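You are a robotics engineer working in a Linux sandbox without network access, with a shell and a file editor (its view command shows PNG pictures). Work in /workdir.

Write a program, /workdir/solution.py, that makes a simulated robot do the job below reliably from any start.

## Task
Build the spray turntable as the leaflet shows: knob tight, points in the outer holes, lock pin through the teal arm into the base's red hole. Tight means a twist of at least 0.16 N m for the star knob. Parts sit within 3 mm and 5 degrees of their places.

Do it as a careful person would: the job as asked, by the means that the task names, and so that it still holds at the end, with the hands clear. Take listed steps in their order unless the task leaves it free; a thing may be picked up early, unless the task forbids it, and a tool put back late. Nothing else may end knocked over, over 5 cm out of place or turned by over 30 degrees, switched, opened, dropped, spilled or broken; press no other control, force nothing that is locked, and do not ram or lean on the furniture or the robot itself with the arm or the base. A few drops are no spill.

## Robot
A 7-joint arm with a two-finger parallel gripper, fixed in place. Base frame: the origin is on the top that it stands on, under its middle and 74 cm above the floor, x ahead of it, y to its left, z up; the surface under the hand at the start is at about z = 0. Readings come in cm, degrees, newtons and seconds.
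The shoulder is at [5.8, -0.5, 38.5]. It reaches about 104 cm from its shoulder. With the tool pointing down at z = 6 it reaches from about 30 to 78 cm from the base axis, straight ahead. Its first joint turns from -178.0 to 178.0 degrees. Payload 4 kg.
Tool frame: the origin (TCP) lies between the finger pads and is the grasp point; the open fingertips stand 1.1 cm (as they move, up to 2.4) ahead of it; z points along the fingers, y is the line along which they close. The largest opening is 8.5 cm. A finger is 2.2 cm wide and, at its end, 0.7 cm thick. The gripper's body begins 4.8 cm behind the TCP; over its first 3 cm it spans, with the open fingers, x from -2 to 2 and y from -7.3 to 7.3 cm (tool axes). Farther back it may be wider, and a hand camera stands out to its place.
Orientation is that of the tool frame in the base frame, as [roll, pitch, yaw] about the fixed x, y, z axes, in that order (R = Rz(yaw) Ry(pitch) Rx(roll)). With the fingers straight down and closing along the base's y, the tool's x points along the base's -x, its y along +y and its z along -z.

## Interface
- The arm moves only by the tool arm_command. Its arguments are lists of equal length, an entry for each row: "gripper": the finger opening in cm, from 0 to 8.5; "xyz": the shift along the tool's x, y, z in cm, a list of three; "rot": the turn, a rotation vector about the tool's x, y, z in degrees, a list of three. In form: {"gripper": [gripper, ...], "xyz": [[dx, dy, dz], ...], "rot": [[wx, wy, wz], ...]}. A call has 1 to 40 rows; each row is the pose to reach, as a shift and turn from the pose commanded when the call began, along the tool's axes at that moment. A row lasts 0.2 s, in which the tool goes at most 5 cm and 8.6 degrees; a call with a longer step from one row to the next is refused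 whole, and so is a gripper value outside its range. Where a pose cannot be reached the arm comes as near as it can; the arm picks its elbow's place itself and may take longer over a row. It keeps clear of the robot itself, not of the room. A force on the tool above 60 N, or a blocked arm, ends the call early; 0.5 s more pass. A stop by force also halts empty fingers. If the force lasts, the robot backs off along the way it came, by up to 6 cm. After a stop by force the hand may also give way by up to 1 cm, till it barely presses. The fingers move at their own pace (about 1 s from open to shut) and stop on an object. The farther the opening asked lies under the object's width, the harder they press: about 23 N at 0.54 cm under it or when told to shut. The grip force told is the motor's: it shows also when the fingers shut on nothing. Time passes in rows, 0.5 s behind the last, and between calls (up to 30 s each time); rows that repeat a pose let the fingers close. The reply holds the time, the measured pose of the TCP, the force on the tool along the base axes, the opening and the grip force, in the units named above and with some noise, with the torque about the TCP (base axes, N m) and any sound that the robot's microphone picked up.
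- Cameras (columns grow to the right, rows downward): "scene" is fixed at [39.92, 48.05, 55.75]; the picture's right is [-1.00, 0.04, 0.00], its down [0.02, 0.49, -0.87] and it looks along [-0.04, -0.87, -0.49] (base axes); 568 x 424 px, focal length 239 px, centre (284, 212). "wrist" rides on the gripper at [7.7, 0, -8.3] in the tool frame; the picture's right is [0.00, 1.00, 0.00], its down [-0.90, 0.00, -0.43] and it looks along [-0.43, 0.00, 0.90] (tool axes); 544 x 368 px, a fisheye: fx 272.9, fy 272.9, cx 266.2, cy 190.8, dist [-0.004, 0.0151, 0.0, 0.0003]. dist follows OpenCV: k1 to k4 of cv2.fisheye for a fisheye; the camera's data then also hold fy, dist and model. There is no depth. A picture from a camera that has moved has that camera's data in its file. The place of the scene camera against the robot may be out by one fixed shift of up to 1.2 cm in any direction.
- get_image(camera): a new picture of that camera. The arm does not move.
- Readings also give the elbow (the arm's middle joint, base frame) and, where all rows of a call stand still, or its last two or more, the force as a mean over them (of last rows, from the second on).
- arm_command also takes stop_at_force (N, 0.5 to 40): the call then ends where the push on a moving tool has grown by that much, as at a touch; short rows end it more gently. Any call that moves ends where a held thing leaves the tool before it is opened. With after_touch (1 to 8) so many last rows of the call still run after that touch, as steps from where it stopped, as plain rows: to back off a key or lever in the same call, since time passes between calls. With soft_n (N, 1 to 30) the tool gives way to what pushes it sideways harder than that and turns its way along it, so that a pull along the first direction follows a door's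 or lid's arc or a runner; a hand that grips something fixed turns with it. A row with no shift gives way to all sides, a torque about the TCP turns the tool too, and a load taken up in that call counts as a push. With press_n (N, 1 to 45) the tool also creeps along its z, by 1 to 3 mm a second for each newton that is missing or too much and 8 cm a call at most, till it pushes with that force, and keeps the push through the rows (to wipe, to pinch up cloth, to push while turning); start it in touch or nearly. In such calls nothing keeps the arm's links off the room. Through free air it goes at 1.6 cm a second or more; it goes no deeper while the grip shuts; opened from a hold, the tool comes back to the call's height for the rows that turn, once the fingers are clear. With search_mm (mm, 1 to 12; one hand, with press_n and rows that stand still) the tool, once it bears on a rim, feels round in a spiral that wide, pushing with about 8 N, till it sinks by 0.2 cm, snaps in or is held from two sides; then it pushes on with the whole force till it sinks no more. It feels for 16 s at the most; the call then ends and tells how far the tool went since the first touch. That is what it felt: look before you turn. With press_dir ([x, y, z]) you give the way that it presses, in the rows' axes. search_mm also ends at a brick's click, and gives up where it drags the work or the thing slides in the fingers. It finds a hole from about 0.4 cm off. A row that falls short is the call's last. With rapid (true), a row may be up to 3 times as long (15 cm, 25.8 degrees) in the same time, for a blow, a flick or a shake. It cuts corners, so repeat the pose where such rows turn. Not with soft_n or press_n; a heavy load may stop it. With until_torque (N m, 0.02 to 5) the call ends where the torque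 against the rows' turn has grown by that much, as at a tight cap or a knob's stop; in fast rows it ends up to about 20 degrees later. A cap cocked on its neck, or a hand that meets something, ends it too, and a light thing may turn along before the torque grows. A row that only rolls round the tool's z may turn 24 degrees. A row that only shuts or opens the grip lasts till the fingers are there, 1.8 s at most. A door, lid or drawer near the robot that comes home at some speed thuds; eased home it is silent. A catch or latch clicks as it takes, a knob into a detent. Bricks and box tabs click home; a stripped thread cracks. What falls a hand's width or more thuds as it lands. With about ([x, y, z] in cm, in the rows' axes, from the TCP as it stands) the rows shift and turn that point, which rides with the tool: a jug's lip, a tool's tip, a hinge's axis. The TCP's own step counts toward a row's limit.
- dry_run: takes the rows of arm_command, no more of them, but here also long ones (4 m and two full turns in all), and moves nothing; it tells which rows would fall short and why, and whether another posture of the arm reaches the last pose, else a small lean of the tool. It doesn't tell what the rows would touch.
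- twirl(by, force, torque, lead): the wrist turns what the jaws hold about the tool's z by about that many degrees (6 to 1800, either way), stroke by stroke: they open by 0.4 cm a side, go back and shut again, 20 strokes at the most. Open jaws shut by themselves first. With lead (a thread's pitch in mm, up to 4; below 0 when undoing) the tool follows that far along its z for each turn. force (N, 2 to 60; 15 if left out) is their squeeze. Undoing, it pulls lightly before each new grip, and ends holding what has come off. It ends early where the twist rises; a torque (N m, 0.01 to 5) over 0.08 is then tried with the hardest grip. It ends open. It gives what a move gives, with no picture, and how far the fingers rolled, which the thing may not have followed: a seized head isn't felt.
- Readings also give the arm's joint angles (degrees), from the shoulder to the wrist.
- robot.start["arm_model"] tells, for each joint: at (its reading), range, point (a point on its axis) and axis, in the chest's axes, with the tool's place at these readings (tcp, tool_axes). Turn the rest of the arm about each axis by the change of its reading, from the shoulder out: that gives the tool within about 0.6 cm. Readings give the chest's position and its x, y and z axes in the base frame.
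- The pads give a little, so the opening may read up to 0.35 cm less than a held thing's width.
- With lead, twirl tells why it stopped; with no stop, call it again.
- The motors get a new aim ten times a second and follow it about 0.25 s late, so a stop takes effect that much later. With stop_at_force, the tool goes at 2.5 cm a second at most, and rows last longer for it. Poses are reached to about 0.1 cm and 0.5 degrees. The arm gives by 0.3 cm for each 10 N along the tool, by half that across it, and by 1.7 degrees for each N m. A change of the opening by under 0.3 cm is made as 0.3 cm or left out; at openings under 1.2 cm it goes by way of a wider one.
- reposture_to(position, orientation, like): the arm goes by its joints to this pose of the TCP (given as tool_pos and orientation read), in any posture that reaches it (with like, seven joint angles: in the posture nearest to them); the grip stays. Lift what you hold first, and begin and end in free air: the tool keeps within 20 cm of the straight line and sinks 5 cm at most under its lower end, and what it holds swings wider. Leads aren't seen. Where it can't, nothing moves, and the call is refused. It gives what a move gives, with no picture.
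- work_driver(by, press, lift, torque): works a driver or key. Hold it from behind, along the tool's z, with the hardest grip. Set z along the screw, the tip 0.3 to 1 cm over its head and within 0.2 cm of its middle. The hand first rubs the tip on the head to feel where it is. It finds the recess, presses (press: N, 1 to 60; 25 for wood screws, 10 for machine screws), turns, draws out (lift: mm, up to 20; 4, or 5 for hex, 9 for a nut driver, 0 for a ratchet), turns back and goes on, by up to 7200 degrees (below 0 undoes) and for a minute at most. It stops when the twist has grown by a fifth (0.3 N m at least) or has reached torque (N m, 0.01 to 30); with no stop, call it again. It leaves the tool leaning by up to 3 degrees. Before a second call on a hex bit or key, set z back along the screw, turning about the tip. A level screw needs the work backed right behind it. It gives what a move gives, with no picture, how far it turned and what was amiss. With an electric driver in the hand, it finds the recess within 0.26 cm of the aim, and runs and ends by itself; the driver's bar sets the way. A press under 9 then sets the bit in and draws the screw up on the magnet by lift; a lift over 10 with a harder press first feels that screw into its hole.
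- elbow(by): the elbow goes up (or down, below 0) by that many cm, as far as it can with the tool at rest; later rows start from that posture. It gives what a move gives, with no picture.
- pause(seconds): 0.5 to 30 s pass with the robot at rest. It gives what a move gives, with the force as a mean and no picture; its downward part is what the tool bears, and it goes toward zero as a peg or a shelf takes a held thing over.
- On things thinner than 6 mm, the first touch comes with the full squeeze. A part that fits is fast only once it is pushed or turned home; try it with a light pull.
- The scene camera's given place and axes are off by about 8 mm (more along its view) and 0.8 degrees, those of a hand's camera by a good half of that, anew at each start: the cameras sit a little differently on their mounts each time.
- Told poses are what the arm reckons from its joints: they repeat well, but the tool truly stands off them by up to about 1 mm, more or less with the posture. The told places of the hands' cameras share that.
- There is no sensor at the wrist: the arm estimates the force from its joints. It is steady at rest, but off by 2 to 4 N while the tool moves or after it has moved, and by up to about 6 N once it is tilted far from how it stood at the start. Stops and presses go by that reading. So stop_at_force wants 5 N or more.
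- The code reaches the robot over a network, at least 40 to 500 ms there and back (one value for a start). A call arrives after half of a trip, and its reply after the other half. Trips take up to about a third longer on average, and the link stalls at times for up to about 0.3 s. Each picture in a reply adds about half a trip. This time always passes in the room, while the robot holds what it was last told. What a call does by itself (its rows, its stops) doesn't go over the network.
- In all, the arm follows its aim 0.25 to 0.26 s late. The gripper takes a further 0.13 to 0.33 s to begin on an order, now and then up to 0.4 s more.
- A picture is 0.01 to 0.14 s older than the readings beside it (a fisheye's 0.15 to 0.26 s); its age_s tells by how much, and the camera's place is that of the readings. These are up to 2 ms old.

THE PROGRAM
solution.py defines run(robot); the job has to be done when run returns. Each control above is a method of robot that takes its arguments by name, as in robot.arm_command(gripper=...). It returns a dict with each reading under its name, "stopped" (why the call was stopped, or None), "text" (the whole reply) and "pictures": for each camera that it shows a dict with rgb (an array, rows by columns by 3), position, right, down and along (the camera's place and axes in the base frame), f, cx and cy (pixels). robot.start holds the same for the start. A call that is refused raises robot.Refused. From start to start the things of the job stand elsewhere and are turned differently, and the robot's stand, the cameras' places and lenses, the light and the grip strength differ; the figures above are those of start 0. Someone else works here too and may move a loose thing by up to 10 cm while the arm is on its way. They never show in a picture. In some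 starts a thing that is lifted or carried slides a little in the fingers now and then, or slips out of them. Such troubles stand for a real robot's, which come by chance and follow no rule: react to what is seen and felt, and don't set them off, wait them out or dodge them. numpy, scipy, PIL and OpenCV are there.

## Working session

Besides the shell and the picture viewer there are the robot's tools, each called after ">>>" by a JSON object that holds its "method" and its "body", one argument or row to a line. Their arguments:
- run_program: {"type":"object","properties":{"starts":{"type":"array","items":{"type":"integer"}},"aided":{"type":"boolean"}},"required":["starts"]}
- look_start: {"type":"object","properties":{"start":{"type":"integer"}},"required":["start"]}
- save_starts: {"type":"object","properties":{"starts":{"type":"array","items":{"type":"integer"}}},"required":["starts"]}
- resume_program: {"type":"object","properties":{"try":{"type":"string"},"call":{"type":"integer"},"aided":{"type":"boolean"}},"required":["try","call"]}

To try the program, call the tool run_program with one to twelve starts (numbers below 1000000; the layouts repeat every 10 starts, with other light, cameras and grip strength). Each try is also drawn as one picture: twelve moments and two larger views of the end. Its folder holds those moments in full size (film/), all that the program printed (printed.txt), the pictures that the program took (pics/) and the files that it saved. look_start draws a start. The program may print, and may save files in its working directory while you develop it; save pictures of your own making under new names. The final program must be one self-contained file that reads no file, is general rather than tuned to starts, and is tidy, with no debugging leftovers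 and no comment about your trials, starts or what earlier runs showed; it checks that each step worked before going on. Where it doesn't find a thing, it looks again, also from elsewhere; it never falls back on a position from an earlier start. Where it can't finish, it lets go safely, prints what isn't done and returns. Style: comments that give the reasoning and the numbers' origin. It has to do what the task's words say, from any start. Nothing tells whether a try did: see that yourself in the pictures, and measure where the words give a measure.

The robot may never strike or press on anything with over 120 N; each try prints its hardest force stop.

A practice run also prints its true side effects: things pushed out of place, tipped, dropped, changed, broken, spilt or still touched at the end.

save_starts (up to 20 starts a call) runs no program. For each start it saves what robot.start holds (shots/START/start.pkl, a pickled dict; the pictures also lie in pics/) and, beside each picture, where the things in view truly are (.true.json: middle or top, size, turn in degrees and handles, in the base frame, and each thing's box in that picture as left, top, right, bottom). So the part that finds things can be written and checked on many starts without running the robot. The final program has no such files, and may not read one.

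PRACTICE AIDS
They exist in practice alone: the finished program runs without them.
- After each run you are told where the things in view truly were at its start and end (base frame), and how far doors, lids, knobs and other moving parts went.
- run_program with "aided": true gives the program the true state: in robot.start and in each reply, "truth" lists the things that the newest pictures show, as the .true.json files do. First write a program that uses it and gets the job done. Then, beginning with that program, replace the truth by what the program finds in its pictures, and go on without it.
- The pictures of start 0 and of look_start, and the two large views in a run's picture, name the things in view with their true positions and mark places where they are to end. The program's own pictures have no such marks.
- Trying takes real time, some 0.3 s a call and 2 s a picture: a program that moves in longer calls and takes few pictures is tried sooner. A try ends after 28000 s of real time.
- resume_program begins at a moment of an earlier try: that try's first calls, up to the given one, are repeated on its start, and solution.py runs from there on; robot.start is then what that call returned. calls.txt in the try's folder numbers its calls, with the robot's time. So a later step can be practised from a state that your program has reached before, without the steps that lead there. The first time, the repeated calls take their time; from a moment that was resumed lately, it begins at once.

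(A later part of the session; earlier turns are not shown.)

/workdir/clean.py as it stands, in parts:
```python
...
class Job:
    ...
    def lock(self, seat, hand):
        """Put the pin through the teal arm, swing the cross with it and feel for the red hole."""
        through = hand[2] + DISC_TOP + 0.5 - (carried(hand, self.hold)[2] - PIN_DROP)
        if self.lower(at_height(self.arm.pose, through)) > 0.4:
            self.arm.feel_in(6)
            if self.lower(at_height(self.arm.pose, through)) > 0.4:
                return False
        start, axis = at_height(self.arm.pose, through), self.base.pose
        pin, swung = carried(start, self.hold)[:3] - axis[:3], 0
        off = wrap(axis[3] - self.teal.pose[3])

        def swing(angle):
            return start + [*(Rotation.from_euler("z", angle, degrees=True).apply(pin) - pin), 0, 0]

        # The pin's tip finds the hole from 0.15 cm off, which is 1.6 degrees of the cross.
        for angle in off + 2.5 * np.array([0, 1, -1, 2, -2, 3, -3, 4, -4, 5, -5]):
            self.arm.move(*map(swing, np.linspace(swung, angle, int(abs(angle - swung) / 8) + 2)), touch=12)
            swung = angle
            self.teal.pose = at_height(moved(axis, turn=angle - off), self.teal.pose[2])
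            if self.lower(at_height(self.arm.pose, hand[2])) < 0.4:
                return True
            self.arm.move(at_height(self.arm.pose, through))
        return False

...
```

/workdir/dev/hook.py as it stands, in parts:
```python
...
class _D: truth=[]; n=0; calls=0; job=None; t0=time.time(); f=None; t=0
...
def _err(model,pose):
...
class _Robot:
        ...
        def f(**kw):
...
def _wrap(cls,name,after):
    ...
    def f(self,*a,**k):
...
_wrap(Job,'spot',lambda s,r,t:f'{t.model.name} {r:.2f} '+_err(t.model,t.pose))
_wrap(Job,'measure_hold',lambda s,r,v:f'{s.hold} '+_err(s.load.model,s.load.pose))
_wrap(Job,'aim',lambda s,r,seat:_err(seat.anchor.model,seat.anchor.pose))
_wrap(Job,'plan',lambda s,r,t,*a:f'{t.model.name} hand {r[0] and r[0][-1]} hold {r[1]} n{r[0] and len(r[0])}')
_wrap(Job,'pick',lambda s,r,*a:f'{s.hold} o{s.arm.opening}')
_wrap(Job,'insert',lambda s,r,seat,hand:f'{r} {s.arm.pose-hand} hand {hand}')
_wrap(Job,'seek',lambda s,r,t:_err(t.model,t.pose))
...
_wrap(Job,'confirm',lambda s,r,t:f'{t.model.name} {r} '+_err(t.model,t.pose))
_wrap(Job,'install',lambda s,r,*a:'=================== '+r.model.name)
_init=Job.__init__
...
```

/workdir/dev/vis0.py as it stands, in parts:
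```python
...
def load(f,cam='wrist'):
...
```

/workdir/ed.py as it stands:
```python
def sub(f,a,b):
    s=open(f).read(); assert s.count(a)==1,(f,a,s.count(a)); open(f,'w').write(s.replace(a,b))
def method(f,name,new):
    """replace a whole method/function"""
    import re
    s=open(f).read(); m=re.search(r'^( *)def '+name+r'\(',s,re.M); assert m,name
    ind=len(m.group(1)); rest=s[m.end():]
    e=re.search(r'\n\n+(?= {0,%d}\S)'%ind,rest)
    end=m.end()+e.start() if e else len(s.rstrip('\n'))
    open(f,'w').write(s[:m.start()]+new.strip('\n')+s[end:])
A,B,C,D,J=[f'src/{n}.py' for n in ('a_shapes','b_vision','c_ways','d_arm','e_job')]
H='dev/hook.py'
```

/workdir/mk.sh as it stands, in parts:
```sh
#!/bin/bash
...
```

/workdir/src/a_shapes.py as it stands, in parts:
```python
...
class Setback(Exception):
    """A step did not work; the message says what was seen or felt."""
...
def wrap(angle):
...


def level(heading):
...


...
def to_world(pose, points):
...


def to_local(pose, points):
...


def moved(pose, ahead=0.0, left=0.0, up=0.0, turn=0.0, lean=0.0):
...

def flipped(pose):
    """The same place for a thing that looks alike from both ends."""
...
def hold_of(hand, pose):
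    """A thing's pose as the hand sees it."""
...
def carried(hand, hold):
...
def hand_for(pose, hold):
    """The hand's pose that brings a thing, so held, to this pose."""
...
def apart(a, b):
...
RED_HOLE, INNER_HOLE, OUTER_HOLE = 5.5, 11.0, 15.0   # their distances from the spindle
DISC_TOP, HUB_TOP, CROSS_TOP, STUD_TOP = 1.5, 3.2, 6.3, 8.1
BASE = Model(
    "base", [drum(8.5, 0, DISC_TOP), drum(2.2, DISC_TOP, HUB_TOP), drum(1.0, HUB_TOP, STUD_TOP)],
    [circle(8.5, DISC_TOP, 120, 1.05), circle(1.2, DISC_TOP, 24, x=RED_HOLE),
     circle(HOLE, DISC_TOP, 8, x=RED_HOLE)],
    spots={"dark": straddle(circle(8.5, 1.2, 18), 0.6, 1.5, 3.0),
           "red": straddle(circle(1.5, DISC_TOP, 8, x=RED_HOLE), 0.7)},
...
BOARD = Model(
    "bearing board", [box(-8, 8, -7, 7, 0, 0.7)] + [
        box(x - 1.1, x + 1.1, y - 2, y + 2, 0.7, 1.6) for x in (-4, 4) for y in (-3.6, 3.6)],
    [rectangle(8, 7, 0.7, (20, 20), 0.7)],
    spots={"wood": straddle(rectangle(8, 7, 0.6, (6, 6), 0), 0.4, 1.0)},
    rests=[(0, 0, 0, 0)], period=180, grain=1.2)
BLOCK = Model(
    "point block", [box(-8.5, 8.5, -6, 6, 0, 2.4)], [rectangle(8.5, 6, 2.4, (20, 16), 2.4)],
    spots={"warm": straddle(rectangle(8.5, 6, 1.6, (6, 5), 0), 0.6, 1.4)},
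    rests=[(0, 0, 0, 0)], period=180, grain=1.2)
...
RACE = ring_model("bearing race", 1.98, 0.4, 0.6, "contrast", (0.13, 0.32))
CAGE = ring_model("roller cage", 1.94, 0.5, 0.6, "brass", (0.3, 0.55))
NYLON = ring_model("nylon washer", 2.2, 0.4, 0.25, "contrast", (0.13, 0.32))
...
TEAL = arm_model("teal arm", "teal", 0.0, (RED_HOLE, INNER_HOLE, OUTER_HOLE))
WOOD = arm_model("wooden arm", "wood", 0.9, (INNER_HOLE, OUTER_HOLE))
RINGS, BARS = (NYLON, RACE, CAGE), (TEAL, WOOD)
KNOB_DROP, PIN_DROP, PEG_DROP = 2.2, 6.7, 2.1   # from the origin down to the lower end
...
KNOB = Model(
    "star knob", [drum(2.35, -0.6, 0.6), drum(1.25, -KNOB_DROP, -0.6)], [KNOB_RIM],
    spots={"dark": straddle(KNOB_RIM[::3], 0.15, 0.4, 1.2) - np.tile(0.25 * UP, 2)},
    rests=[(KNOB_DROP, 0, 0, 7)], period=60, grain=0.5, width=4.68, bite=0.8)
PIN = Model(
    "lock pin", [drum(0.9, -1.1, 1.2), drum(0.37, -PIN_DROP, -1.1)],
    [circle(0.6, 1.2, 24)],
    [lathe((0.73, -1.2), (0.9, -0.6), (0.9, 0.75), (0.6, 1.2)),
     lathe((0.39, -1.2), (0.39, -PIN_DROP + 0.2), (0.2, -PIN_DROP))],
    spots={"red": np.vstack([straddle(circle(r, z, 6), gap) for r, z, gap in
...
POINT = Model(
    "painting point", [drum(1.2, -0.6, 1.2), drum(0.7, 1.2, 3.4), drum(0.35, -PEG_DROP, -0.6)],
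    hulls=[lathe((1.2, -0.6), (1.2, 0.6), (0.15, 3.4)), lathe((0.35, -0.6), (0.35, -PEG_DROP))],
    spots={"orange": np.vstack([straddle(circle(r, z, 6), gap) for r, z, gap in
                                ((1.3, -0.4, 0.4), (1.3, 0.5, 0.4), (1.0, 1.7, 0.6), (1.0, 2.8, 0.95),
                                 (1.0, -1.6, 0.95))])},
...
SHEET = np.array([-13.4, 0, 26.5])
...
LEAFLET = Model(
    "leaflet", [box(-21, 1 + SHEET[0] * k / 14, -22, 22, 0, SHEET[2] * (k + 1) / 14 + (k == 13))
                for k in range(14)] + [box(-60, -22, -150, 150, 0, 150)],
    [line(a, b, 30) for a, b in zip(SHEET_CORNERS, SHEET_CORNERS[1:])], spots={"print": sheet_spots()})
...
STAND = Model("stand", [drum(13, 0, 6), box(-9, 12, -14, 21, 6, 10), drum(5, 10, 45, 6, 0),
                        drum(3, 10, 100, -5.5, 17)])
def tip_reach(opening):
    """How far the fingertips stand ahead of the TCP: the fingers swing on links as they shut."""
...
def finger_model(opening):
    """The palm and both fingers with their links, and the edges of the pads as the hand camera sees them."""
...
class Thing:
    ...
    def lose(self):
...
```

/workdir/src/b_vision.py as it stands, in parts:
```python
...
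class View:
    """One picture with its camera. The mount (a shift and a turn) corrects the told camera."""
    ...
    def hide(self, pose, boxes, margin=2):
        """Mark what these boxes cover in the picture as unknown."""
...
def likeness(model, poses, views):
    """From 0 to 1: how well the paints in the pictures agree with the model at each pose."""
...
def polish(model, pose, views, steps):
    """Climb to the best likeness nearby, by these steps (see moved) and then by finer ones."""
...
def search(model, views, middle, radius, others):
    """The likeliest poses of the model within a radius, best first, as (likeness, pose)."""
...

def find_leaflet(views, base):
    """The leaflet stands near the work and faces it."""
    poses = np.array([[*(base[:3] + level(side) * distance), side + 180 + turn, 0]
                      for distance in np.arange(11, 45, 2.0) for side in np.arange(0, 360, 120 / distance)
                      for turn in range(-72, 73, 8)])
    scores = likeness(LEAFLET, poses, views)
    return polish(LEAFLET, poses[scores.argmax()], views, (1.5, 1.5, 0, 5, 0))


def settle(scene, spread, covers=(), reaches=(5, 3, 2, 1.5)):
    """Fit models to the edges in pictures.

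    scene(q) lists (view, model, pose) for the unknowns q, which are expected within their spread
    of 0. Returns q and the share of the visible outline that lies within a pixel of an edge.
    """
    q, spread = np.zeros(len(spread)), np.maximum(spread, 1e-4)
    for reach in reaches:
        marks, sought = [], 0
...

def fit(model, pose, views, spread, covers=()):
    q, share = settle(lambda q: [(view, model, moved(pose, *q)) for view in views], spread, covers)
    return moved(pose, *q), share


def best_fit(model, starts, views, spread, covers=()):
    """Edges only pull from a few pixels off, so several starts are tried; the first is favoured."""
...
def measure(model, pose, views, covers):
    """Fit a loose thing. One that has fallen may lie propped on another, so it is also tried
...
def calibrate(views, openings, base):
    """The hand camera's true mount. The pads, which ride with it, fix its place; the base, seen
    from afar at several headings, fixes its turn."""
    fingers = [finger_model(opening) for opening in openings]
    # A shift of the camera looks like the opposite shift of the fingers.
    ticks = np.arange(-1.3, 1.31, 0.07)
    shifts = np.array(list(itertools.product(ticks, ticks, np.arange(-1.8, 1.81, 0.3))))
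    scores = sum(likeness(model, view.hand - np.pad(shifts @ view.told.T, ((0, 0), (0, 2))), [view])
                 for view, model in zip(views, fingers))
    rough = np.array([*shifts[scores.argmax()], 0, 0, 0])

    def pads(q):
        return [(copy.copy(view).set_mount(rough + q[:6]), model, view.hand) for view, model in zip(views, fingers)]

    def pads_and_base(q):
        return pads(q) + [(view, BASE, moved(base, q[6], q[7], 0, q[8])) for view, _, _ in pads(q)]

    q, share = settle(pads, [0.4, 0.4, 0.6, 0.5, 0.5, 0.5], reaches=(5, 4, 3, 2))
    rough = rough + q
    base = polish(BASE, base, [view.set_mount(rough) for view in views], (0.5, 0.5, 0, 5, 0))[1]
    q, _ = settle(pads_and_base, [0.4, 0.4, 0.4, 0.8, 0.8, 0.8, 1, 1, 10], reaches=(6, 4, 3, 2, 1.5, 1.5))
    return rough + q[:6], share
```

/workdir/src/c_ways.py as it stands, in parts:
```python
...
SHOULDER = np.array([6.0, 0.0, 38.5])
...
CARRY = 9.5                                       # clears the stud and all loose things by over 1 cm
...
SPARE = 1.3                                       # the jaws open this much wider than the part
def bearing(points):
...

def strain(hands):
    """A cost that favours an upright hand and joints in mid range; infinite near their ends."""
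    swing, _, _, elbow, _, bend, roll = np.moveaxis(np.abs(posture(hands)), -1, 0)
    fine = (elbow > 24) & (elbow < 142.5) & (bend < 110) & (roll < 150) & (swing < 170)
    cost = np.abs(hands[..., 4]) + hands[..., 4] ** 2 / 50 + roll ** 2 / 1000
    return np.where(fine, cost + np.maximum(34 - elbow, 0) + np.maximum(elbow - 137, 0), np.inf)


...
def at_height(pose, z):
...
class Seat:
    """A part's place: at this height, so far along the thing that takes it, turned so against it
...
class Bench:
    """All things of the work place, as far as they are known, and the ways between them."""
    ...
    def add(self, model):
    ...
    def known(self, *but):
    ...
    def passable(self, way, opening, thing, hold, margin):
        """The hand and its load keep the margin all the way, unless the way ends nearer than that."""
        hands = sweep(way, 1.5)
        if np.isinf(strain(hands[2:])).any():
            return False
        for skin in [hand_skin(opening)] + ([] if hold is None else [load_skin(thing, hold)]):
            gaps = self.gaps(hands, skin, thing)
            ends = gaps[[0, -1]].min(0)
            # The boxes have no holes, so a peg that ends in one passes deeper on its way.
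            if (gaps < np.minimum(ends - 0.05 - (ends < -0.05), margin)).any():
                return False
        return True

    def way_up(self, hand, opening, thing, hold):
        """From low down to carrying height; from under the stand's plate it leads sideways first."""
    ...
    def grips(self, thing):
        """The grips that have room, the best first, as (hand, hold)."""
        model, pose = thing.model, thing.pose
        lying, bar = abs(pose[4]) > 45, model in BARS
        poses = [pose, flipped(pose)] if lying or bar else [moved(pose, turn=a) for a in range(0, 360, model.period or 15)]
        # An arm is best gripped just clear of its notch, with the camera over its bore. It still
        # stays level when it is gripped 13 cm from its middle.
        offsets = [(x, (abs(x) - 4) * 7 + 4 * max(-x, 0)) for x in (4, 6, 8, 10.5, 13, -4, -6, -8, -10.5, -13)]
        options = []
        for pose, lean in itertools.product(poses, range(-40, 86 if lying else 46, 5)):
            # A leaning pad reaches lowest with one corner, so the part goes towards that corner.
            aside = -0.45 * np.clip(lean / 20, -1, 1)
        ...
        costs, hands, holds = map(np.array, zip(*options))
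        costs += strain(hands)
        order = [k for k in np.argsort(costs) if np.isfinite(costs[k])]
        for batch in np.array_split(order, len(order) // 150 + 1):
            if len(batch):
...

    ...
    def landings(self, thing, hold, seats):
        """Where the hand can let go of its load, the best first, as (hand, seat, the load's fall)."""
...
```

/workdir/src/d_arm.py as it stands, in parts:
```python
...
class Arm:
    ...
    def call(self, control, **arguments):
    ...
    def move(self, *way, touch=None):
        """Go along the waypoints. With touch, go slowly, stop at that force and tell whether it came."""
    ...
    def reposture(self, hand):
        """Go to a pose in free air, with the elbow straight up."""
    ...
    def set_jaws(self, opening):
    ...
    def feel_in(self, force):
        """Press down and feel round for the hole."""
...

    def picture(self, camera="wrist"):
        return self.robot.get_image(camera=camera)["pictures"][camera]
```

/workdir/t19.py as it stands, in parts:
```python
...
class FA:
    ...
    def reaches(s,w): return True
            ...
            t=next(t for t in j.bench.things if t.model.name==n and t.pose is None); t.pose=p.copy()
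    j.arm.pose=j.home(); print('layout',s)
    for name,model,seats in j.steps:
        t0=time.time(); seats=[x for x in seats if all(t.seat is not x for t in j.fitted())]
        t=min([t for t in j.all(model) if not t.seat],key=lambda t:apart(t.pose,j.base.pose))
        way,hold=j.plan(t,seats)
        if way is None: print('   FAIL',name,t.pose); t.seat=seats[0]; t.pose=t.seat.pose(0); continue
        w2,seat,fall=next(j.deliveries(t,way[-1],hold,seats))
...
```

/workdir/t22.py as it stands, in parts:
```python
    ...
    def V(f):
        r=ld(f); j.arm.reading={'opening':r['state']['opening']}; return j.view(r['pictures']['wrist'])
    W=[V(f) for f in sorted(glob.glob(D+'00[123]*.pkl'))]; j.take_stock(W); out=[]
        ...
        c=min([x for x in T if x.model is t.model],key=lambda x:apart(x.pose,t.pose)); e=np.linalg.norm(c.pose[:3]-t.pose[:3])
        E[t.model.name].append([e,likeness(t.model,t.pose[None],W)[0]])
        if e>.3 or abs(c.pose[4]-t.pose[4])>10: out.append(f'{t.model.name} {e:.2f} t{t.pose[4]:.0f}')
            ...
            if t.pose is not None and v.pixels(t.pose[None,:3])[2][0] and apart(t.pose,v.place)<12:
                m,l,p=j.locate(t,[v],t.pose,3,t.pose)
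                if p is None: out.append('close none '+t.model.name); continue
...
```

```bash
cd /workdir && python - <<'E'
from ed import *
method(B,'find_leaflet','''
def find_leaflet(views, base):
    """The leaflet stands near the work and faces it. Returns its pose and its outline's share."""
    poses = np.array([[*(base[:3] + level(side) * distance), side + 180 + turn, 0]
                      for distance in np.arange(9, 45, 2.0) for side in np.arange(0, 360, 120 / distance)
                      for turn in range(-72, 73, 8)])
    pose = polish(LEAFLET, poses[likeness(LEAFLET, poses, views).argmax()], views, (1.5, 1.5, 0, 5, 0))[1]
    return fit(LEAFLET, pose, views, (1.5, 1.5, 0, 5, 0), reaches=(10, 8, 5, 3, 2))
''')
sub(B,"def settle(scene, spread, covers=(), reaches=(5, 3, 2, 1.5)):","def settle(scene, spread, covers, reaches):")
sub(B,'''def fit(model, pose, views, spread, covers=()):
    q, share = settle(lambda q: [(view, model, moved(pose, *q)) for view in views], spread, covers)''','''def fit(model, pose, views, spread, covers=(), reaches=(5, 3, 2, 1.5)):
    q, share = settle(lambda q: [(view, model, moved(pose, *q)) for view in views], spread, covers, reaches)''')
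sub(B,"0.5, 0.5, 0.5], reaches=(5, 4, 3, 2))","0.5, 0.5, 0.5], (), (5, 4, 3, 2))")
sub(B,"1, 1, 10], reaches=(6, 4, 3, 2, 1.5, 1.5))","1, 1, 10], (), (6, 4, 3, 2, 1.5, 1.5))")
sub(C,'''def strain(hands):
    """A cost that favours an upright hand and joints in mid range; infinite near their ends."""''','''def strain(hands, slack=0):
    """A cost that favours an upright hand and joints in mid range; infinite near their ends."""''')
sub(C,"fine = (elbow > 24) & (elbow < 142.5) & (bend < 110) & (roll < 150) & (swing < 170)","fine = (elbow > 24 - 4 * slack) & (elbow < 142.5 + slack) & (bend < 110 + 2 * slack) & (roll < 150 + 3 * slack) & (swing < 170)")
sub(C,"np.isinf(strain(hands[2:])).any()","np.isinf(strain(hands[2:], 1)).any()")
sub(C,"costs += strain(hands)\n","costs += np.maximum(strain(hands), strain(hands + [0, 0, 7, 0, 0]))\n")
sub(C,"poses = [pose, flipped(pose)] if lying or bar else","poses = [pose, flipped(pose)] if abs(pose[4]) > 3 or bar else")
E
cat > src/e_job.py <<'E'


# ---------------------------------------------------------------------------------------------
# The job.

ATTEMPTS = 7
SURE = 1.15       # likeness plus share of the outline; things in plain view reach 1.3 to 2
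TOUCH = 7         # N; the force reading is off by up to 4 N while the arm moves
TWIST = 0.3       # N m; well over the 0.16 asked, as the wrist only estimates it
PITCH = 1.25      # mm, of the M8 stud
KNOB_TIGHT = CROSS_TOP + 0.45 + KNOB_DROP
KNOB_SET = KNOB_TIGHT + 0.85   # where it meets the thread, six turns higher


class Job:
    def __init__(self, robot):
        self.arm, self.bench = Arm(robot), Bench()
        self.base = self.bench.add(BASE)
        # Large and plain things come first: they carry the small ones, and can't be taken for them.
        for model in (BOARD, BLOCK, TEAL, WOOD, KNOB, PIN, POINT, POINT, POINT, POINT, NYLON, RACE, RACE, CAGE):
            self.bench.add(model)
        self.leaflet = self.bench.add(LEAFLET)
        self.board, self.teal, self.wood, self.knob = (self.all(model)[0] for model in (BOARD, TEAL, WOOD, KNOB))
        self.mount = np.zeros(6)
        self.load = None               # the thing in the hand
        self.grasp = self.hold = None  # its pose there: as it was gripped, and as last seen
        self.source = None             # the place that it came from
        self.unchecked = None          # (thing, seat): it left the hand there, and is yet to be seen
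        self.mistakes = []             # (model, pose) that a close look has proved wrong

        # Seat heights follow from the hub's and the parts' thicknesses. A ring falls the last
        # bit, since the fingertips reach below it.
        self.lock_hole = Seat(self.teal, CROSS_TOP + 1.0, CROSS_TOP, 0.6, RED_HOLE)
        holes = [Seat(arm, CROSS_TOP + 0.6, CROSS_TOP, 0.8, side * OUTER_HOLE)
                 for arm in (self.teal, self.wood) for side in (1, -1)]

        def fitting(model, *seats):
            return functools.partial(self.install, model, seats)

        self.steps = {
            "lower bearing race": fitting(RACE, Seat(self.base, HUB_TOP + 0.2, STUD_TOP, 1.2)),
            "roller cage": fitting(CAGE, Seat(self.base, HUB_TOP + 0.65, STUD_TOP, 1.2)),
            "upper bearing race": fitting(RACE, Seat(self.base, HUB_TOP + 1.1, STUD_TOP, 1.2)),
            "teal arm": fitting(TEAL, Seat(self.base, CROSS_TOP - 0.9, STUD_TOP, turn=0)),
            "wooden arm": fitting(WOOD, Seat(self.teal, CROSS_TOP - 0.9, STUD_TOP, turn=90)),
            "nylon washer": fitting(NYLON, Seat(self.base, CROSS_TOP + 0.2, STUD_TOP, 0.45)),
            "star knob": fitting(KNOB, Seat(self.base, KNOB_SET, STUD_TOP)),
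            "tightening the knob": self.tighten,
            "lock pin": fitting(PIN, self.lock_hole),
            **{f"painting point {k}": fitting(POINT, *holes) for k in (1, 2, 3, 4)}}
        self.done = {}

    def all(self, model):
        return [thing for thing in self.bench.things if thing.model is model]

    def fitted(self):
        return [thing for thing in self.bench.things if thing.seat]

    def covers(self, thing):
        return [other for other in self.fitted() + [self.base] if other is not thing]

    def home(self, turn=0.0):
        """From here the hand camera sees the whole work place, and the hand clears the leaflet."""
        return np.array([*self.base.pose[:2], 35, bearing(self.base.pose) + turn, 10])

    # Looking ---------------------------------------------------------------------------------

    def view(self, picture, opening):
        view = View(picture, self.mount)
        view.hide(view.hand, finger_model(opening).boxes)
        view.hide(np.zeros(5), STAND.boxes[1:])
        return view

    def look(self):
        """A picture of the hand camera. The load is measured in it, then blanked out."""
        view = self.view(self.arm.picture(), self.arm.opening)
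        if self.load:
            self.check_grip()
            self.measure_hold(view)
            view.hide(self.load.pose, self.load.model.boxes)
        return view

    def find_base(self):
        """The fixed camera shows the base roughly; if the arm is in its way, the arm looks too."""
        pictures = [self.arm.robot.start["pictures"]["scene"]]
        for side in (0, 60, -60, None):
            found = [pair for picture in pictures
                     for pair in search(BASE, [View(picture)], (30, 0), 70, self.bench.known())]
            likely, self.base.pose = max(found, key=lambda pair: pair[0], default=(0, None))
            if likely > 0.62:
                return
            self.base.pose = None
            if side is not None:
                self.arm.reposture(np.array([*(SHOULDER + 38 * level(side))[:2], 40, side, 10]))
                pictures = [self.arm.picture("scene"), self.arm.picture()]
        raise Setback("the turntable's base is nowhere to be seen")

    def begin(self):
        """Calibrate the hand camera above the base, and find all things in the same pictures."""
        self.arm.move(at_height(self.arm.pose, max(self.arm.pose[2], 36)))
        self.find_base()
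        self.arm.reposture(self.home())
        for shift in (0, 25, -25):
            pictures, openings = [], []
            for turn, opening in ((0, 8.5), (60, 5.5), (-60, 2.4)):
                self.arm.set_jaws(opening)
                self.arm.move(self.home(turn + shift))
                pictures.append(self.arm.picture())
                openings.append(self.arm.opening)
            views = [View(picture) for picture in pictures]
            found = search(BASE, views, self.base.pose, 14, [])
            self.base.pose = found[0][1] if found else self.base.pose
            self.mount, share = calibrate(views, openings, self.base.pose)
            if share > 0.75:
                return self.take_stock(list(map(self.view, pictures, openings)))
        raise Setback("the hand camera doesn't show the fingertips clearly")

    def survey(self, attempt=0):
        """Look all round from above; later attempts look from other places."""
        spot = moved(self.home(), *((0, 0), (-6, 0), (0, 12), (0, -12))[attempt % 4])
        views = []
        for turn in (0, 60, -60):
            hand = moved(spot, turn=turn + (0, 25, -25)[attempt % 3])
            if not (self.travel([hand, self.home(turn)]) or views):
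                self.arm.reposture(self.home())
            views.append(self.look())
        self.take_stock(views)
        return views

    def take_stock(self, views):
        pose, share = find_leaflet(views, self.base.pose)
        if self.leaflet.pose is None or share > 0.7:
            self.leaflet.pose = pose
        for view in views:
            view.hide(self.leaflet.pose, LEAFLET.boxes[:-1], 0)
        self.track_turntable(views, 14)
        loose = [thing for thing in self.bench.things[2:-1] if not thing.seat and thing is not self.load]
        for thing in loose:
            thing.lose()
        for thing in loose:
            areas = [(self.base.pose, 70)]
            if thing.model in RINGS and self.board.pose is not None:
                areas.insert(0, (self.board.pose, 8))
            for middle, radius in areas:
                merit, pose = self.locate(thing, views, middle, radius, thing.last_seen)
                if merit > SURE:
                    thing.pose = pose
                    break
            if thing.pose is None and not thing.model.width:
                thing.pose = thing.last_seen

    def hover_over(self, place, height, turns=(0, 60, -60, 120, -120)):
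        """Leaning by 10 degrees, the camera has the spot under the fingers in mid picture."""
        return self.travel(np.array([*place[:2], height, bearing(place) + turn, lean])
                           for lean in (10, 30, -10) for turn in turns)

    def seek(self, thing):
        """Look for a missing part from closer by: first where it was, then all round the base."""
        self.mistakes.clear()
        places = [thing.last_seen, self.board.pose if thing.model in RINGS else None, self.base.pose]
        places += [moved(self.base.pose, *shift[:2]) for shift in 27 * level(np.arange(0, 360, 45))]
        best = (0, None)
        for place in places:
            if place is not None and best[0] < 1.5 and self.hover_over(place, 18):
                view = self.look()
                view.hide(self.leaflet.pose, LEAFLET.boxes[:-1], 0)
                best = max(best, self.locate(thing, [view], place, 22), key=lambda option: option[0])
        if best[0] < SURE:
            raise Setback(f"no loose {thing.model.name} is to be seen")
        thing.pose = best[1]

    def locate(self, thing, views, middle, radius, last=None, model=None):
        """The best pose for a loose thing in this area, with its merit: likeness plus share."""
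        model, others = model or thing.model, self.bench.known(thing)
        seeds = [pose for likely, pose in search(model, views, middle, radius, others)[:4] if likely > 0.25]
        barred = [pose for kind, pose in self.mistakes if kind is model]
        barred += [other.pose for other in others if other.model is model]
        best = (0, None)
        for seed in seeds + ([] if last is None else [last]):
            pose, share = measure(model, seed, views, [other for other in others if other.model in (BLOCK, BASE)])
            # From afar an upright point can pass for one that lies, so that needs more proof.
            merit = likeness(model, pose[None], views)[0] + share - 0.2 * (abs(pose[4]) > 45 and pose[2] > 2)
            if merit > best[0] and all(np.linalg.norm(pose[:3] - other[:3]) > 1.2 for other in barred):
                best = merit, pose
        return best

    def track_turntable(self, views, radius=0):
        """Update the base, the cross, which turns freely, and all that is built in."""
        pose = self.base.pose
        if radius:
            found = search(BASE, views, pose, radius, [])
            # The teal arm hides the red hole; then the base's heading is known from before.
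            if found and (not self.teal.seat or apart(found[0][1], pose) > 1.5):
                pose = found[0][1]
        pose, share = fit(BASE, pose, views, (0.4, 0.4, 0, 0 if self.teal.seat else 5, 0), self.fitted())
        if share < 0.45:
            raise Setback("the base is not where it was")
        self.base.pose = pose
        if self.teal.seat:
            poses = np.array([moved(at_height(pose, self.teal.pose[2]), turn=a) for a in range(-90, 90, 2)])
            best = poses[likeness(TEAL, poses, views).argmax()]
            self.teal.pose = fit(TEAL, best, views, (0.1, 0.1, 0, 3, 0), self.covers(self.teal))[0]
        for model in (RACE, CAGE, WOOD, NYLON, KNOB, PIN, POINT):
            for thing in self.all(model):
                if thing.seat:
                    thing.pose = thing.seat.pose(thing.pose[3])

    def track(self, seat, view):
        """Measure anew the thing that has this seat."""
        anchor = seat.anchor
        if seat.along:
            starts = [moved(anchor.pose, turn=turn) for turn in (0, 1.5, -1.5, 3, -3)]
            pose, share = best_fit(anchor.model, starts, [view], (0.15, 0.15, 0, 2, 0), self.covers(anchor))
            if share < 0.4:
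                raise Setback("the cross is not where it was")
            anchor.pose = pose
        elif anchor.model:
            self.track_turntable([view])

    def spot(self, thing):
        """Measure a loose thing from close by; tell how far it lies from where it was thought."""
        view, model, before = self.look(), thing.model, thing.pose
        merit, pose = self.locate(thing, [view], before, 12 if model in BARS else 3, before)
        rivals = [self.locate(thing, [view], pose, 0.5, pose, other)[0] for other in RINGS
                  if merit and model in RINGS and other is not model]
        if merit < SURE or max(rivals, default=0) > merit + 0.15:
            if model not in BARS:
                self.mistakes.append((model, before))
            thing.lose()
            raise Setback(f"a close look shows no {model.name} where it was")
        if model not in BARS and abs(pose[4]) < 3:
            period = model.period or 1e-9
            pose[3] -= period * round((pose[3] - before[3]) / period)
        thing.pose = pose if abs(wrap(pose[3] - before[3])) <= 90 else flipped(pose)
        if apart(pose, before) > 2:
            raise Setback(f"the {model.name} lies {apart(pose, before):.0f} cm from where it was")
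        change = np.abs(wrap(thing.pose - before))
        return max(apart(pose, before), change[2], change[3:].max() / 8)

    def measure_hold(self, view):
        """The pads fix the load sideways, but it can slide and pivot between them."""
        model, pose = self.load.model, carried(view.hand, self.grasp)
        turn = 1 * (model in BARS)
        near, share = fit(model, pose, [view], (0.15, 0.1, 0.08, turn, 1.5))
        if share < 0.8:
            starts = [polish(model, pose, [view], (0.3, 0, 0.3, 0, 5))[1]]
            starts += [moved(pose, ahead, up=up) for ahead, up in ((0.4, 0), (-0.4, 0), (0, -0.4))]
            starts += [carried(moved(view.hand, lean=lean), self.grasp) for lean in (3, -3)]
            slid, slid_share = best_fit(model, starts, [view], (0.4, 0.1, 0.4, turn, 8))
            if slid_share > share + 0.15:
                near, share, self.grasp = slid, slid_share, hold_of(view.hand, slid)
        self.load.pose, self.hold = near, hold_of(view.hand, near)
        return share

    def sits(self, thing, views):
        """Whether the pictures show the part in its seat."""
        model, place = thing.model, thing.seat.pose(thing.pose[3])
        if model is KNOB:
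            place = polish(model, place, views, (0, 0, 0, 12, 0))[1]
        pose, share = fit(model, place, views, (0.1, 0.1, 0.3, 3 * bool(model.period), 0), self.covers(thing))
        return (share > 0.55 and share + likeness(model, pose[None], views)[0] > SURE
                and np.all(np.abs(pose - place)[:4] < [0.4, 0.4, 0.33, 10]))

    def confirm(self, thing):
        """See that the part is in its seat, if need be from other sides too."""
        for turns in (None, (60, 120), (-60, -120), (0,)):
            if not turns or self.hover_over(thing.pose, 16, turns):
                view = self.look()
                self.track(thing.seat, view)
                if self.sits(thing, [view]):
                    return True
        return False

    # Handling --------------------------------------------------------------------------------

    def routes(self, start, goal, thing=None):
        if self.load:
            return self.bench.routes(start, goal, self.load.model.width, self.load, self.hold, self.home())
        opening = thing.model.width + SPARE if thing else self.arm.jaws
        return self.bench.routes(start, goal, opening, thing, None, self.home())

    def travel(self, hands):
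        """Go to the first of these poses that can be reached; tell whether there was one."""
        for hand in hands:
            for way in itertools.islice(self.routes(self.arm.pose, hand), 3):
                if self.arm.reaches(way):
                    self.arm.move(*way)
                    return True
        return False

    def lower(self, hand, force=TOUCH):
        """Go down gently; tell how far above the pose a touch ended that."""
        self.arm.move(hand, touch=force)
        return self.arm.pose[2] - hand[2]

    def rise(self):
        opening = self.load.model.width if self.load else self.arm.jaws
        way = self.bench.way_up(self.arm.pose, opening, self.load, self.hold if self.load else None)
        self.arm.move(*(way or [moved(self.arm.pose, up=6)]))

    def make_room(self):
        """Where the cross would hit the leaflet, nudge that back, by well under the 5 cm allowed."""
        leaflet = self.leaflet.pose
        cross = np.vstack([to_local(leaflet, to_world(moved(self.base.pose, up=CROSS_TOP - 0.9, turn=turn), TEAL.skin))
                           for turn in (0, 90)])
        gap = np.min(cross[:, 0] - SHEET[0] * cross[:, 2] / SHEET[2], where=np.abs(cross[:, 1]) < 22, initial=9)
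        if gap > 0.8:
            return
        self.arm.set_jaws(2.4)
        # Fingertips 3 cm over the table meet the sheet when the TCP is 0.4 cm behind its lower edge.
        if self.travel(moved(leaflet, 3.5, up=5.4, turn=turn) for turn in (0, 180)):
            start = self.arm.pose
            self.arm.move(start - [*(3.9 + min(2 - gap, 3.2)) * level(leaflet[3]), 0, 0], touch=20)
            self.arm.move(start)
            self.survey()

    def deliveries(self, thing, hand, hold, seats):
        """Ways on which a thing, so held, gets to one of the seats, as (way, seat, fall)."""
        for landing, seat, fall in self.bench.landings(thing, hold, seats)[:10]:
            ways = self.bench.routes(hand, landing, thing.model.width, thing, hold, self.home())
            for way in itertools.islice(ways, 3):
                yield way, seat, fall

    def plan(self, thing, seats):
        """A way to a grip from which the thing can be taken to one of the seats, and its hold."""
        tried = collections.Counter()
        for hand, hold in self.bench.grips(thing):
            # Grips that hold the thing alike land alike: a few of each kind are enough.
            kind = tuple(hold.round(1))
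            tried[kind] += 1
            if tried[kind] > 3 or not self.bench.landings(thing, hold, seats):
                tried[kind] += 3
                continue
            way = next((way for way in itertools.islice(self.routes(self.arm.pose, hand, thing), 3)
                        if self.arm.reaches(way)), None)
            if way and any(self.arm.reaches(way + onward) for onward, _, _ in self.deliveries(thing, hand, hold, seats)):
                return way, hold
            if len(tried) > 200:
                break
        thing.lose()
        raise Setback(f"there is no way to take the {thing.model.name} to its place")

    def pick(self, thing, seats):
        model = thing.model
        for _ in range(3):
            way, hold = self.plan(thing, seats)
            thing.pose = carried(way[-1], hold)
            self.arm.jaws = model.width + SPARE
            self.arm.move(*way[:-1])
            if self.spot(thing) < 0.6:
                break
        # The last looks come when the fingertips are just above the thing.
        rise = 0.8 + model.bite + (model.width / 2 if abs(thing.pose[4]) > 45 else model.skin[:, 2].max())
        for _ in range(3):
            self.arm.move(moved(hand_for(thing.pose, hold), up=rise))
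            if self.spot(thing) < 0.3:
                break
        else:
            raise Setback(f"the {model.name} is not found twice in the same place")
        grip = hand_for(thing.pose, hold)
        self.arm.move(moved(grip, up=rise))
        if self.lower(grip, 10) > 0.25:
            raise Setback(f"the fingers met something beside the {model.name}")
        self.arm.set_jaws(0)
        width = self.arm.opening
        if abs(width - model.width) > (0.2 if model in RINGS else 0.5):
            self.arm.set_jaws(min(max(model.width, width) + SPARE, 8.5))
            raise Setback(f"the jaws shut to {width:.1f} cm, which is not the {model.name}'s width")
        self.load, self.source = thing, Seat(Thing(None, thing.pose), thing.pose[2], 4.0, 0.3, turn=0)
        self.grasp = self.hold = hold_of(self.arm.pose, thing.pose) * [1, 0, 1, 0, 1]

    def check_grip(self):
        if self.arm.opening < self.load.model.width - 0.9:
            thing, self.load = self.load, None
            thing.pose = carried(self.arm.pose, self.hold)
            thing.lose()
            raise Setback(f"the {thing.model.name} has left the fingers")

    def deliver(self, seats):
        """Carry the load over one of the seats, put it in and let go."""
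        thing = self.load
        way, seat, fall = next((option for option in self.deliveries(thing, self.arm.pose, self.hold, seats)
                                if self.arm.reaches(option[0])), (None, None, None))
        if way is None:
            raise Setback(f"there is no way to the {thing.model.name}'s place with this grip")
        self.arm.move(*way[:-1])
        heading, self.unchecked = carried(way[-1], self.hold)[3], (thing, seat)

        def hand_at(height):
            return hand_for(at_height(seat.pose(heading), height), self.hold)

        # From lower down a peg would hide its hole.
        hover = seat.mouth + (2.2 if seat.along else 0.7) - thing.model.skin[:, 2].min()
        # The load and its seat are measured in one picture, so that the arm's own errors cancel.
        self.track(seat, self.look())
        for _ in range(3):
            for _ in range(3):
                self.arm.move(hand_at(hover))
                self.track(seat, self.look())
                if np.abs((hand_at(hover) - self.arm.pose) / [1, 1, 3, 10, 10]).max() < 0.3:
                    break
            self.arm.move(hand_at(hover - 1.5 * bool(seat.along)))
            if (self.lock if seat is self.lock_hole else self.insert)(hand_at(seat.height + fall)):
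                return self.let_go()
            self.arm.move(at_height(self.arm.pose, hand_at(hover)[2]))
        raise Setback(f"the {thing.model.name} doesn't go in")

    def insert(self, hand):
        """Lower the load into its seat; tell whether it went all the way."""
        if self.lower(hand) < 0.25:
            return True
        self.arm.feel_in(8)
        return self.lower(at_height(self.arm.pose, hand[2])) < 0.25

    def lock(self, hand):
        """Put the pin through the teal arm, swing the cross with it and feel for the red hole."""
        through = hand[2] + DISC_TOP + 0.5 - (carried(hand, self.hold)[2] - PIN_DROP)
        if not self.insert(at_height(hand, through)):
            return False
        start, axis = at_height(self.arm.pose, through), self.base.pose
        pin, swung = carried(start, self.hold)[:3] - axis[:3], 0
        off = wrap(axis[3] - self.teal.pose[3])

        def swing(angle):
            return start + [*(Rotation.from_euler("z", angle, degrees=True).apply(pin) - pin), 0, 0]

        # The pin's tip finds the hole from 0.15 cm off, which is 1.6 degrees of the cross.
        for angle in off + 2.5 * np.array([0, 1, -1, 2, -2, 3, -3, 4, -4, 5, -5]):
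            self.arm.move(*map(swing, np.linspace(swung, angle, int(abs(angle - swung) / 8) + 2)), touch=12)
            swung = angle
            self.teal.pose = at_height(moved(axis, turn=angle - off + wrap(self.teal.pose[3] - self.teal.pose[3])), self.teal.pose[2])
            if self.lower(at_height(self.arm.pose, hand[2])) < 0.4:
                return True
            self.arm.move(at_height(self.arm.pose, through))
        return False

    def let_go(self):
        thing, self.load = self.load, None
        thing.pose = carried(self.arm.pose, self.hold)
        self.arm.set_jaws(thing.model.width + SPARE - 0.3)
        self.arm.move(moved(self.arm.pose, up=max(4, CARRY + 2.5 - self.arm.pose[2])))

    def put_back(self):
        """Return the load to where it came from, or else set it down beside the base."""
        try:
            self.deliver([self.source])
        except Setback:
            if self.load:
                self.rise()
                self.travel(np.array([*moved(self.base.pose, *shift[:2])[:2], 14, bearing(self.base.pose), 0])
                            for shift in 22 * level(np.arange(0, 360, 45)))
                self.lower(at_height(self.arm.pose, 2.6))
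                self.let_go()
        self.unchecked = None

    # The steps -------------------------------------------------------------------------------

    def accept(self):
        """The part that left the hand at a seat, if it is seen to sit there."""
        (thing, seat), known = self.unchecked, self.unchecked[0].pose
        thing.seat, thing.pose = seat, seat.pose((thing.last_seen if known is None else known)[3])
        good = False
        try:
            good = self.confirm(thing)
            self.unchecked = None
        finally:
            if not good:
                thing.seat = None
                thing.lose()
        if not good:
            raise Setback(f"the {thing.model.name} is not seen in its place")
        return thing

    def install(self, model, seats):
        seats = [seat for seat in seats if all(thing.seat is not seat for thing in self.fitted())]
        if not self.load and not self.unchecked:
            # A point that lies needs the most room to be put in, so it gets the first choice.
            thing = min((thing for thing in self.all(model) if not thing.seat), key=lambda thing: (
                np.inf if thing.pose is None else apart(thing.pose, self.base.pose) - abs(thing.pose[4])))
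            if thing.pose is None:
                self.seek(thing)
            self.pick(thing, seats)
        if self.load:
            self.deliver(seats)
        return self.accept()

    def tighten(self):
        """Take the knob anew, squarely, and turn it until the twist rises."""
        knob = self.knob
        self.arm.jaws = KNOB.width + SPARE
        grip = np.array([*self.base.pose[:2], KNOB_SET - KNOB.bite + tip_reach(KNOB.width), bearing(self.base.pose), 0])
        if not self.travel([moved(grip, up=3)]):
            raise Setback("there is no way to the knob")
        self.track_turntable([self.look()])
        grip[:2] = self.base.pose[:2]
        self.arm.move(moved(grip, up=3))
        if self.lower(grip, 10) > 0.25:
            raise Setback("the fingers met something beside the knob")
        # A call makes about two turns before its time is up.
        tight = any(self.arm.twist(1800, TWIST, PITCH) for _ in range(5))
        self.arm.move(moved(self.arm.pose, up=4))
        if not tight:
            raise Setback("the knob turns without getting tight")
        knob.seat = Seat(self.base, KNOB_TIGHT, STUD_TOP)
        if not self.confirm(knob):
            raise Setback("the knob is not down on the washer")
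        return knob

    def recover(self, attempt):
        if self.load:
            try:
                self.check_grip()
            except Setback as trouble:
                print(f"  {trouble}")
        self.rise()
        if self.load and attempt % 2:
            self.put_back()
        self.survey(attempt)

    def persist(self, name):
        for attempt in range(ATTEMPTS):
            try:
                if attempt:
                    self.recover(attempt - 1)
                self.done[name] = self.steps[name]()
                return
            except Setback as trouble:
                print(f"{name}: {trouble}")
        raise Setback(f"{name} failed {ATTEMPTS} times")

    def build(self):
        self.begin()
        self.make_room()
        for _ in range(2):
            for name in self.steps:
                if name not in self.done:
                    self.persist(name)
            # The pin and the points only stand in their holes: a last look shows that they still do.
            views = self.survey()
            for name, thing in list(self.done.items()):
                if thing.model in (PIN, POINT) and not (self.sits(thing, views) or self.confirm(thing)):
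                    thing.seat = None
                    thing.lose()
                    del self.done[name]
            if len(self.done) == len(self.steps):
                return

    def withdraw(self):
        """End with an empty hand, clear of the work."""
        if self.load:
            self.rise()
            self.put_back()
        if self.leaflet.pose is not None and self.arm.pose[2] < 30:
            self.rise()
            self.travel([self.home()])


def run(robot):
    job = Job(robot)
    for part in (job.build, job.withdraw):
        try:
            part()
        except Setback as trouble:
            print(f"Stopped: {trouble}.")
    left = [name for name in job.steps if name not in job.done]
    print("Not done: " + ", ".join(left) + "." if left else "The turntable is built.")
E
python - <<'E'
from ed import *
sub(J,'''            swung = angle
            self.teal.pose = at_height(moved(axis, turn=angle - off + wrap(self.teal.pose[3] - self.teal.pose[3])), self.teal.pose[2])
''','''            for bar in (self.teal, self.wood):
                bar.pose = moved(bar.pose, turn=angle - swung)
            swung = angle
''')
sub(D,'''    def picture(self''','''    def twist(self, angle, torque, pitch):
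        """Screw on what is between the jaws; tell whether the torque was reached."""
        stop = self.call(self.robot.twirl, by=angle, force=15, torque=torque, lead=pitch)
        self.jaws = self.opening
        return "torque asked for" in (stop or "")

    def picture(self''')
s=open(H).read()
s=s.replace("_wrap(Job,'aim',lambda s,r,seat:_err(seat.anchor.model,seat.anchor.pose))","_wrap(Job,'track',lambda s,r,seat,v:_err(seat.anchor.model,seat.anchor.pose) if seat.anchor.model else '')")
s=s.replace("lambda s,r,seat,hand:f'{r} {s.arm.pose-hand} hand {hand}')","lambda s,r,hand:f'{r} {s.arm.pose-hand} hand {hand}')")
s=s.replace("lambda s,r,v:f'{s.hold} '","lambda s,r,v:f's{r:.2f} {s.hold} '")
s=s.replace("_wrap(Job,'install',lambda s,r,*a:'=================== '+r.model.name)","_wrap(Job,'persist',lambda s,r,name:'=================== '+name)\n_wrap(Job,'put_back',lambda s,r:'')\n_wrap(Job,'sits',lambda s,r,t,v:f'{t.model.name} {r} share {_D.fit[1]:.2f} {_D.fit[0]-t.seat.pose(t.pose[3])}')\n_fit=fit\ndef fit(*a,**k):\n    _D.fit=_fit(*a,**k); return _D.fit")
open(H,'w').write(s)
s=open('tw.py').read().replace("j.view(r['pictures']['wrist'])","j.view(r['pictures']['wrist'],d['opening'])"); open('tw.py','w').write(s)
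s=open('t22.py').read().replace("j.view(r['pictures']['wrist'])","j.view(r['pictures']['wrist'],r['state']['opening'])").replace("m,l,p=j.locate(t,[v],t.pose,3,t.pose)","m,p=j.locate(t,[v],t.pose,3,t.pose); l=0 if p is None else likeness(t.model,p[None],[v])[0]").replace("E[t.model.name].append([e,likeness(t.model,t.pose[None],W)[0]])","l=likeness(t.model,t.pose[None],W)[0]; m=l+measure(t.model,t.pose,W,[])[1]; j.mistakes=[(t.model,t.pose)]; fm=j.locate(t,W,j.base.pose,70)[0] if t.model.width and t.model not in BARS else 0; j.mistakes=[]; E[t.model.name].append([e,l,m,fm])"); open('t22.py','w').write(s)
s=open('t19.py').read().replace("for name,model,seats in j.steps:","for name,f in j.steps.items():\n        if not hasattr(f,'args'): continue\n        model,seats=f.args").replace("        way,hold=j.plan(t,seats)\n        if way is None: print('   FAIL',name,t.pose)","        try: way,hold=j.plan(t,seats)\n        except Setback: way=None\n        if way is None: print('   FAIL',name,t.last_seen)").replace("key=lambda t:apart(t.pose,j.base.pose))","key=lambda t:apart(t.pose,j.base.pose)-abs(t.pose[4]))").replace("    j.arm.pose=j.home();","    if s==2: j.leaflet.pose=np.array([11.1,44.8,0,7,0])\n    j.arm.pose=j.home();"); open('t19.py','w').write(s)
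E
./mk.sh; grep -h "twirl" runs/013_start32/calls.txt | head -3; (timeout 560 python t19.py 0 1 2 3 4 5 6 7 8 9 > v/t19.out 2>&1 &) ; timeout 560 python t22.py; grep -E "FAIL|Error|layout|arm" v/t19.out | cut -c1-150
```

```text
1580 solution.py
166 366.2 s twirl
167 429.1 s twirl
168 486.0 s twirl
20 41 []
21 42 ['point block 1.08 t-0']
22 38 ['bearing race 0.40 t-0', 'bearing race 0.35 t-0']
23 30 ['roller cage 0.40 t-0']
24 30 []
25 31 ['painting point 1.27 t111']
26 32 []
27 31 ['painting point 0.67 t111', 'roller cage 0.35 t0', 'close painting point e0.61 l0.65 m1.61 riv0.00', 'close painting point e0.63 l0.62 m1.62 riv0.00']
28 34 ['point block 0.30 t0', 'roller cage 0.32 t-0']
29 33 ['point block 1.35 t0']
bearing board          10 mean [0.1  0.91 1.87 0.  ] min [0.01 0.83 1.8  0.  ] max [0.24 0.94 1.94 0.  ]
point block            10 mean [0.32 0.78 1.61 0.  ] min [0.05 0.67 1.3  0.  ] max [1.35 0.87 1.76 0.  ]
teal arm               10 mean [0.08 1.   2.   0.  ] min [0.01 0.99 1.99 0.  ] max [0.22 1.   2.   0.  ]
wooden arm             10 mean [0.11 0.96 1.95 0.  ] min [0.04 0.88 1.88 0.  ] max [0.18 1.   2.   0.  ]
star knob              10 mean [0.12 0.72 1.67 0.97] min [0.04 0.64 1.58 0.56] max [0.18 0.81 1.81 1.28]
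lock pin               10 mean [0.15 0.85 1.73 1.02] min [0.06 0.79 1.65 0.82] max [0.28 0.9  1.82 1.39]
painting point         40 mean [0.15 0.8  1.77 0.37] min [0.01 0.62 1.52 0.  ] max [1.27 0.91 1.91 1.33]
nylon washer           10 mean [0.15 0.99 1.98 1.45] min [0.06 0.97 1.96 1.4 ] max [0.26 1.   2.   1.51]
bearing race           20 mean [0.21 0.94 1.85 1.1 ] min [0.11 0.89 1.68 0.9 ] max [0.4  0.98 1.96 1.25]
roller cage            10 mean [0.24 0.71 1.56 0.83] min [0.15 0.33 1.23 0.57] max [0.4  0.88 1.79 1.16]
close bearing race     33 mean [0.09 0.95 0.73 0.44] min [0.01 0.8  0.49 0.15] max [0.24 1.   0.89 0.59]
close roller cage      12 mean [0.09 0.73 0.77 0.44] min [0.05 0.64 0.6  0.33] max [0.19 0.87 0.88 0.63]
close nylon washer     10 mean [0.07 1.   0.8  0.59] min [0.01 1.   0.71 0.47] max [0.16 1.   0.9  0.72]
close star knob        12 mean [ 0.06  0.92  1.    1.92 20.22] min [0.03 0.83 0.99 1.83 0.03] max [ 0.1   0.97  1.    1.97 59.99]
close painting point   31 mean [0.1  0.81 0.96 1.77] min [0.01 0.62 0.88 1.61] max [0.63 0.93 1.   1.88]
layout 0
  teal arm           pick [ 61.2 -42.    2.5 311.    0. ] hold [ 4.  -1.6 -0. ] n 6 6 zmax 12 place [ 49.1  -8.8   7.  -46.    0. ] fall 0.00 0.4s
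  wooden arm         pick [ 25.4  -2.2   2.7 312.  -15. ] hold [-3.5 -2.8 15. ] n 6 8 zmax 12 place [ 54.9  -8.8   7.2  44.  -15. ] fall 0.00 0.3s
layout 1
  teal arm           pick [ 63.6  27.7   2.5 351.    0. ] hold [ 4.  -1.6 -0. ] n 6 6 zmax 12 place [ 31.6  32.2   7.  327.    0. ] fall 0.00 0.3s
  wooden arm         pick [  15.5   26.5    2.5 -180.     0. ] hold [10.5 -1.6  0. ] n 6 6 zmax 15 place [ 29.3  21.2   7.  417.    0. ] fall 0.00 0.4
layout 2
  teal arm           pick [ 29.8  13.6   2.5 268.    0. ] hold [ 4.  -1.6 -0. ] n 6 6 zmax 12 place [24.7 40.1  7.  13.   0. ] fall 0.00 0.3s
  wooden arm         pick [24.5 71.2  2.5 92.   5. ] hold [ 3.9 -1.9 -5. ] n 6 6 zmax 12 place [ 29.5  37.1   7.  103.    5. ] fall 0.00 0.4s
layout 3
  teal arm           pick [ 56.6 -37.1   2.5 319.    0. ] hold [ 4.  -1.6 -0. ] n 6 6 zmax 12 place [ 42.1 -14.2   7.   33.    0. ] fall 0.00 0.4s
  wooden arm         pick [ 24.    1.2   2.7 297.  -25. ] hold [-3.2 -3.5 25. ] n 6 6 zmax 12 place [ 47.9 -15.7   7.2 -57.  -25. ] fall 0.00 0.3s
layout 4
  teal arm           pick [ 18.5  -3.7   2.6  53.  -40. ] hold [-2.6 -4.4 40. ] n 6 8 zmax 12 place [ 47.3  18.6   7.1  49.  -40. ] fall 0.00 0.4s
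  wooden arm         pick [54.8 42.8  2.5 33.   0. ] hold [ 4.  -1.6  0. ] n 6 6 zmax 15 place [ 41.1  17.6   7.  -41.    0. ] fall 0.00 0.5s
layout 5
  teal arm           pick [ 68.4 -25.1   2.5 -47.    0. ] hold [ 4.  -1.6  0. ] n 6 6 zmax 12 place [ 44.   -0.9   7.  -75.    0. ] fall 0.00 0.4s
  wooden arm         pick [ 21.2  20.9   2.5 302.    0. ] hold [ 4.  -1.6 -0. ] n 6 6 zmax 12 place [41.1 -5.8  7.  15.   0. ] fall 0.00 0.3s
layout 6
  teal arm           pick [ 63.9 -32.    2.5 325.    0. ] hold [ 4.  -1.6 -0. ] n 6 6 zmax 12 place [47.3 -8.9  7.  28.   0. ] fall 0.00 0.3s
  wooden arm         pick [ 24.7  18.1   2.5 316.    0. ] hold [ 4.  -1.6 -0. ] n 6 6 zmax 12 place [ 48.9  -3.5   7.  298.    0. ] fall 0.00 0.4s
layout 7
  teal arm           pick [ 62.7 -24.7   2.5 302.    0. ] hold [ 4.  -1.6 -0. ] n 6 6 zmax 12 place [46.5 -6.6  7.  84.   0. ] fall 0.00 0.4s
  wooden arm         pick [ 22.1  14.6   2.7 312.  -30. ] hold [-3.  -3.8 30. ] n 6 6 zmax 12 place [ 51.4  -3.1   7.2 354.  -30. ] fall 0.00 0.4s
layout 8
  teal arm           pick [ 62.7 -28.4   2.5 319.    0. ] hold [ 4.  -1.6 -0. ] n 6 6 zmax 12 place [ 41.7   0.2   7.  -41.    0. ] fall 0.00 0.5s
  wooden arm         pick [ 24.1  12.6   2.8 141.   20. ] hold [  3.3  -3.2 -20. ] n 7 8 zmax 15 place [41.9 -5.6  7.3 49.  20. ] fall 0.00 0.6s
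layout 9
  teal arm           pick [ 54.4 -43.3   2.5 307.    0. ] hold [ 4.  -1.6 -0. ] n 6 6 zmax 12 place [ 41.9 -21.2   7.   53.    0. ] fall 0.00 0.5s
  wooden arm         pick [ 26.2  -1.5   2.7 320.  -15. ] hold [-3.5 -2.8 15. ] n 6 8 zmax 12 place [ 47.6 -20.5   7.2 323.  -15. ] fall 0.00 0.3s
```

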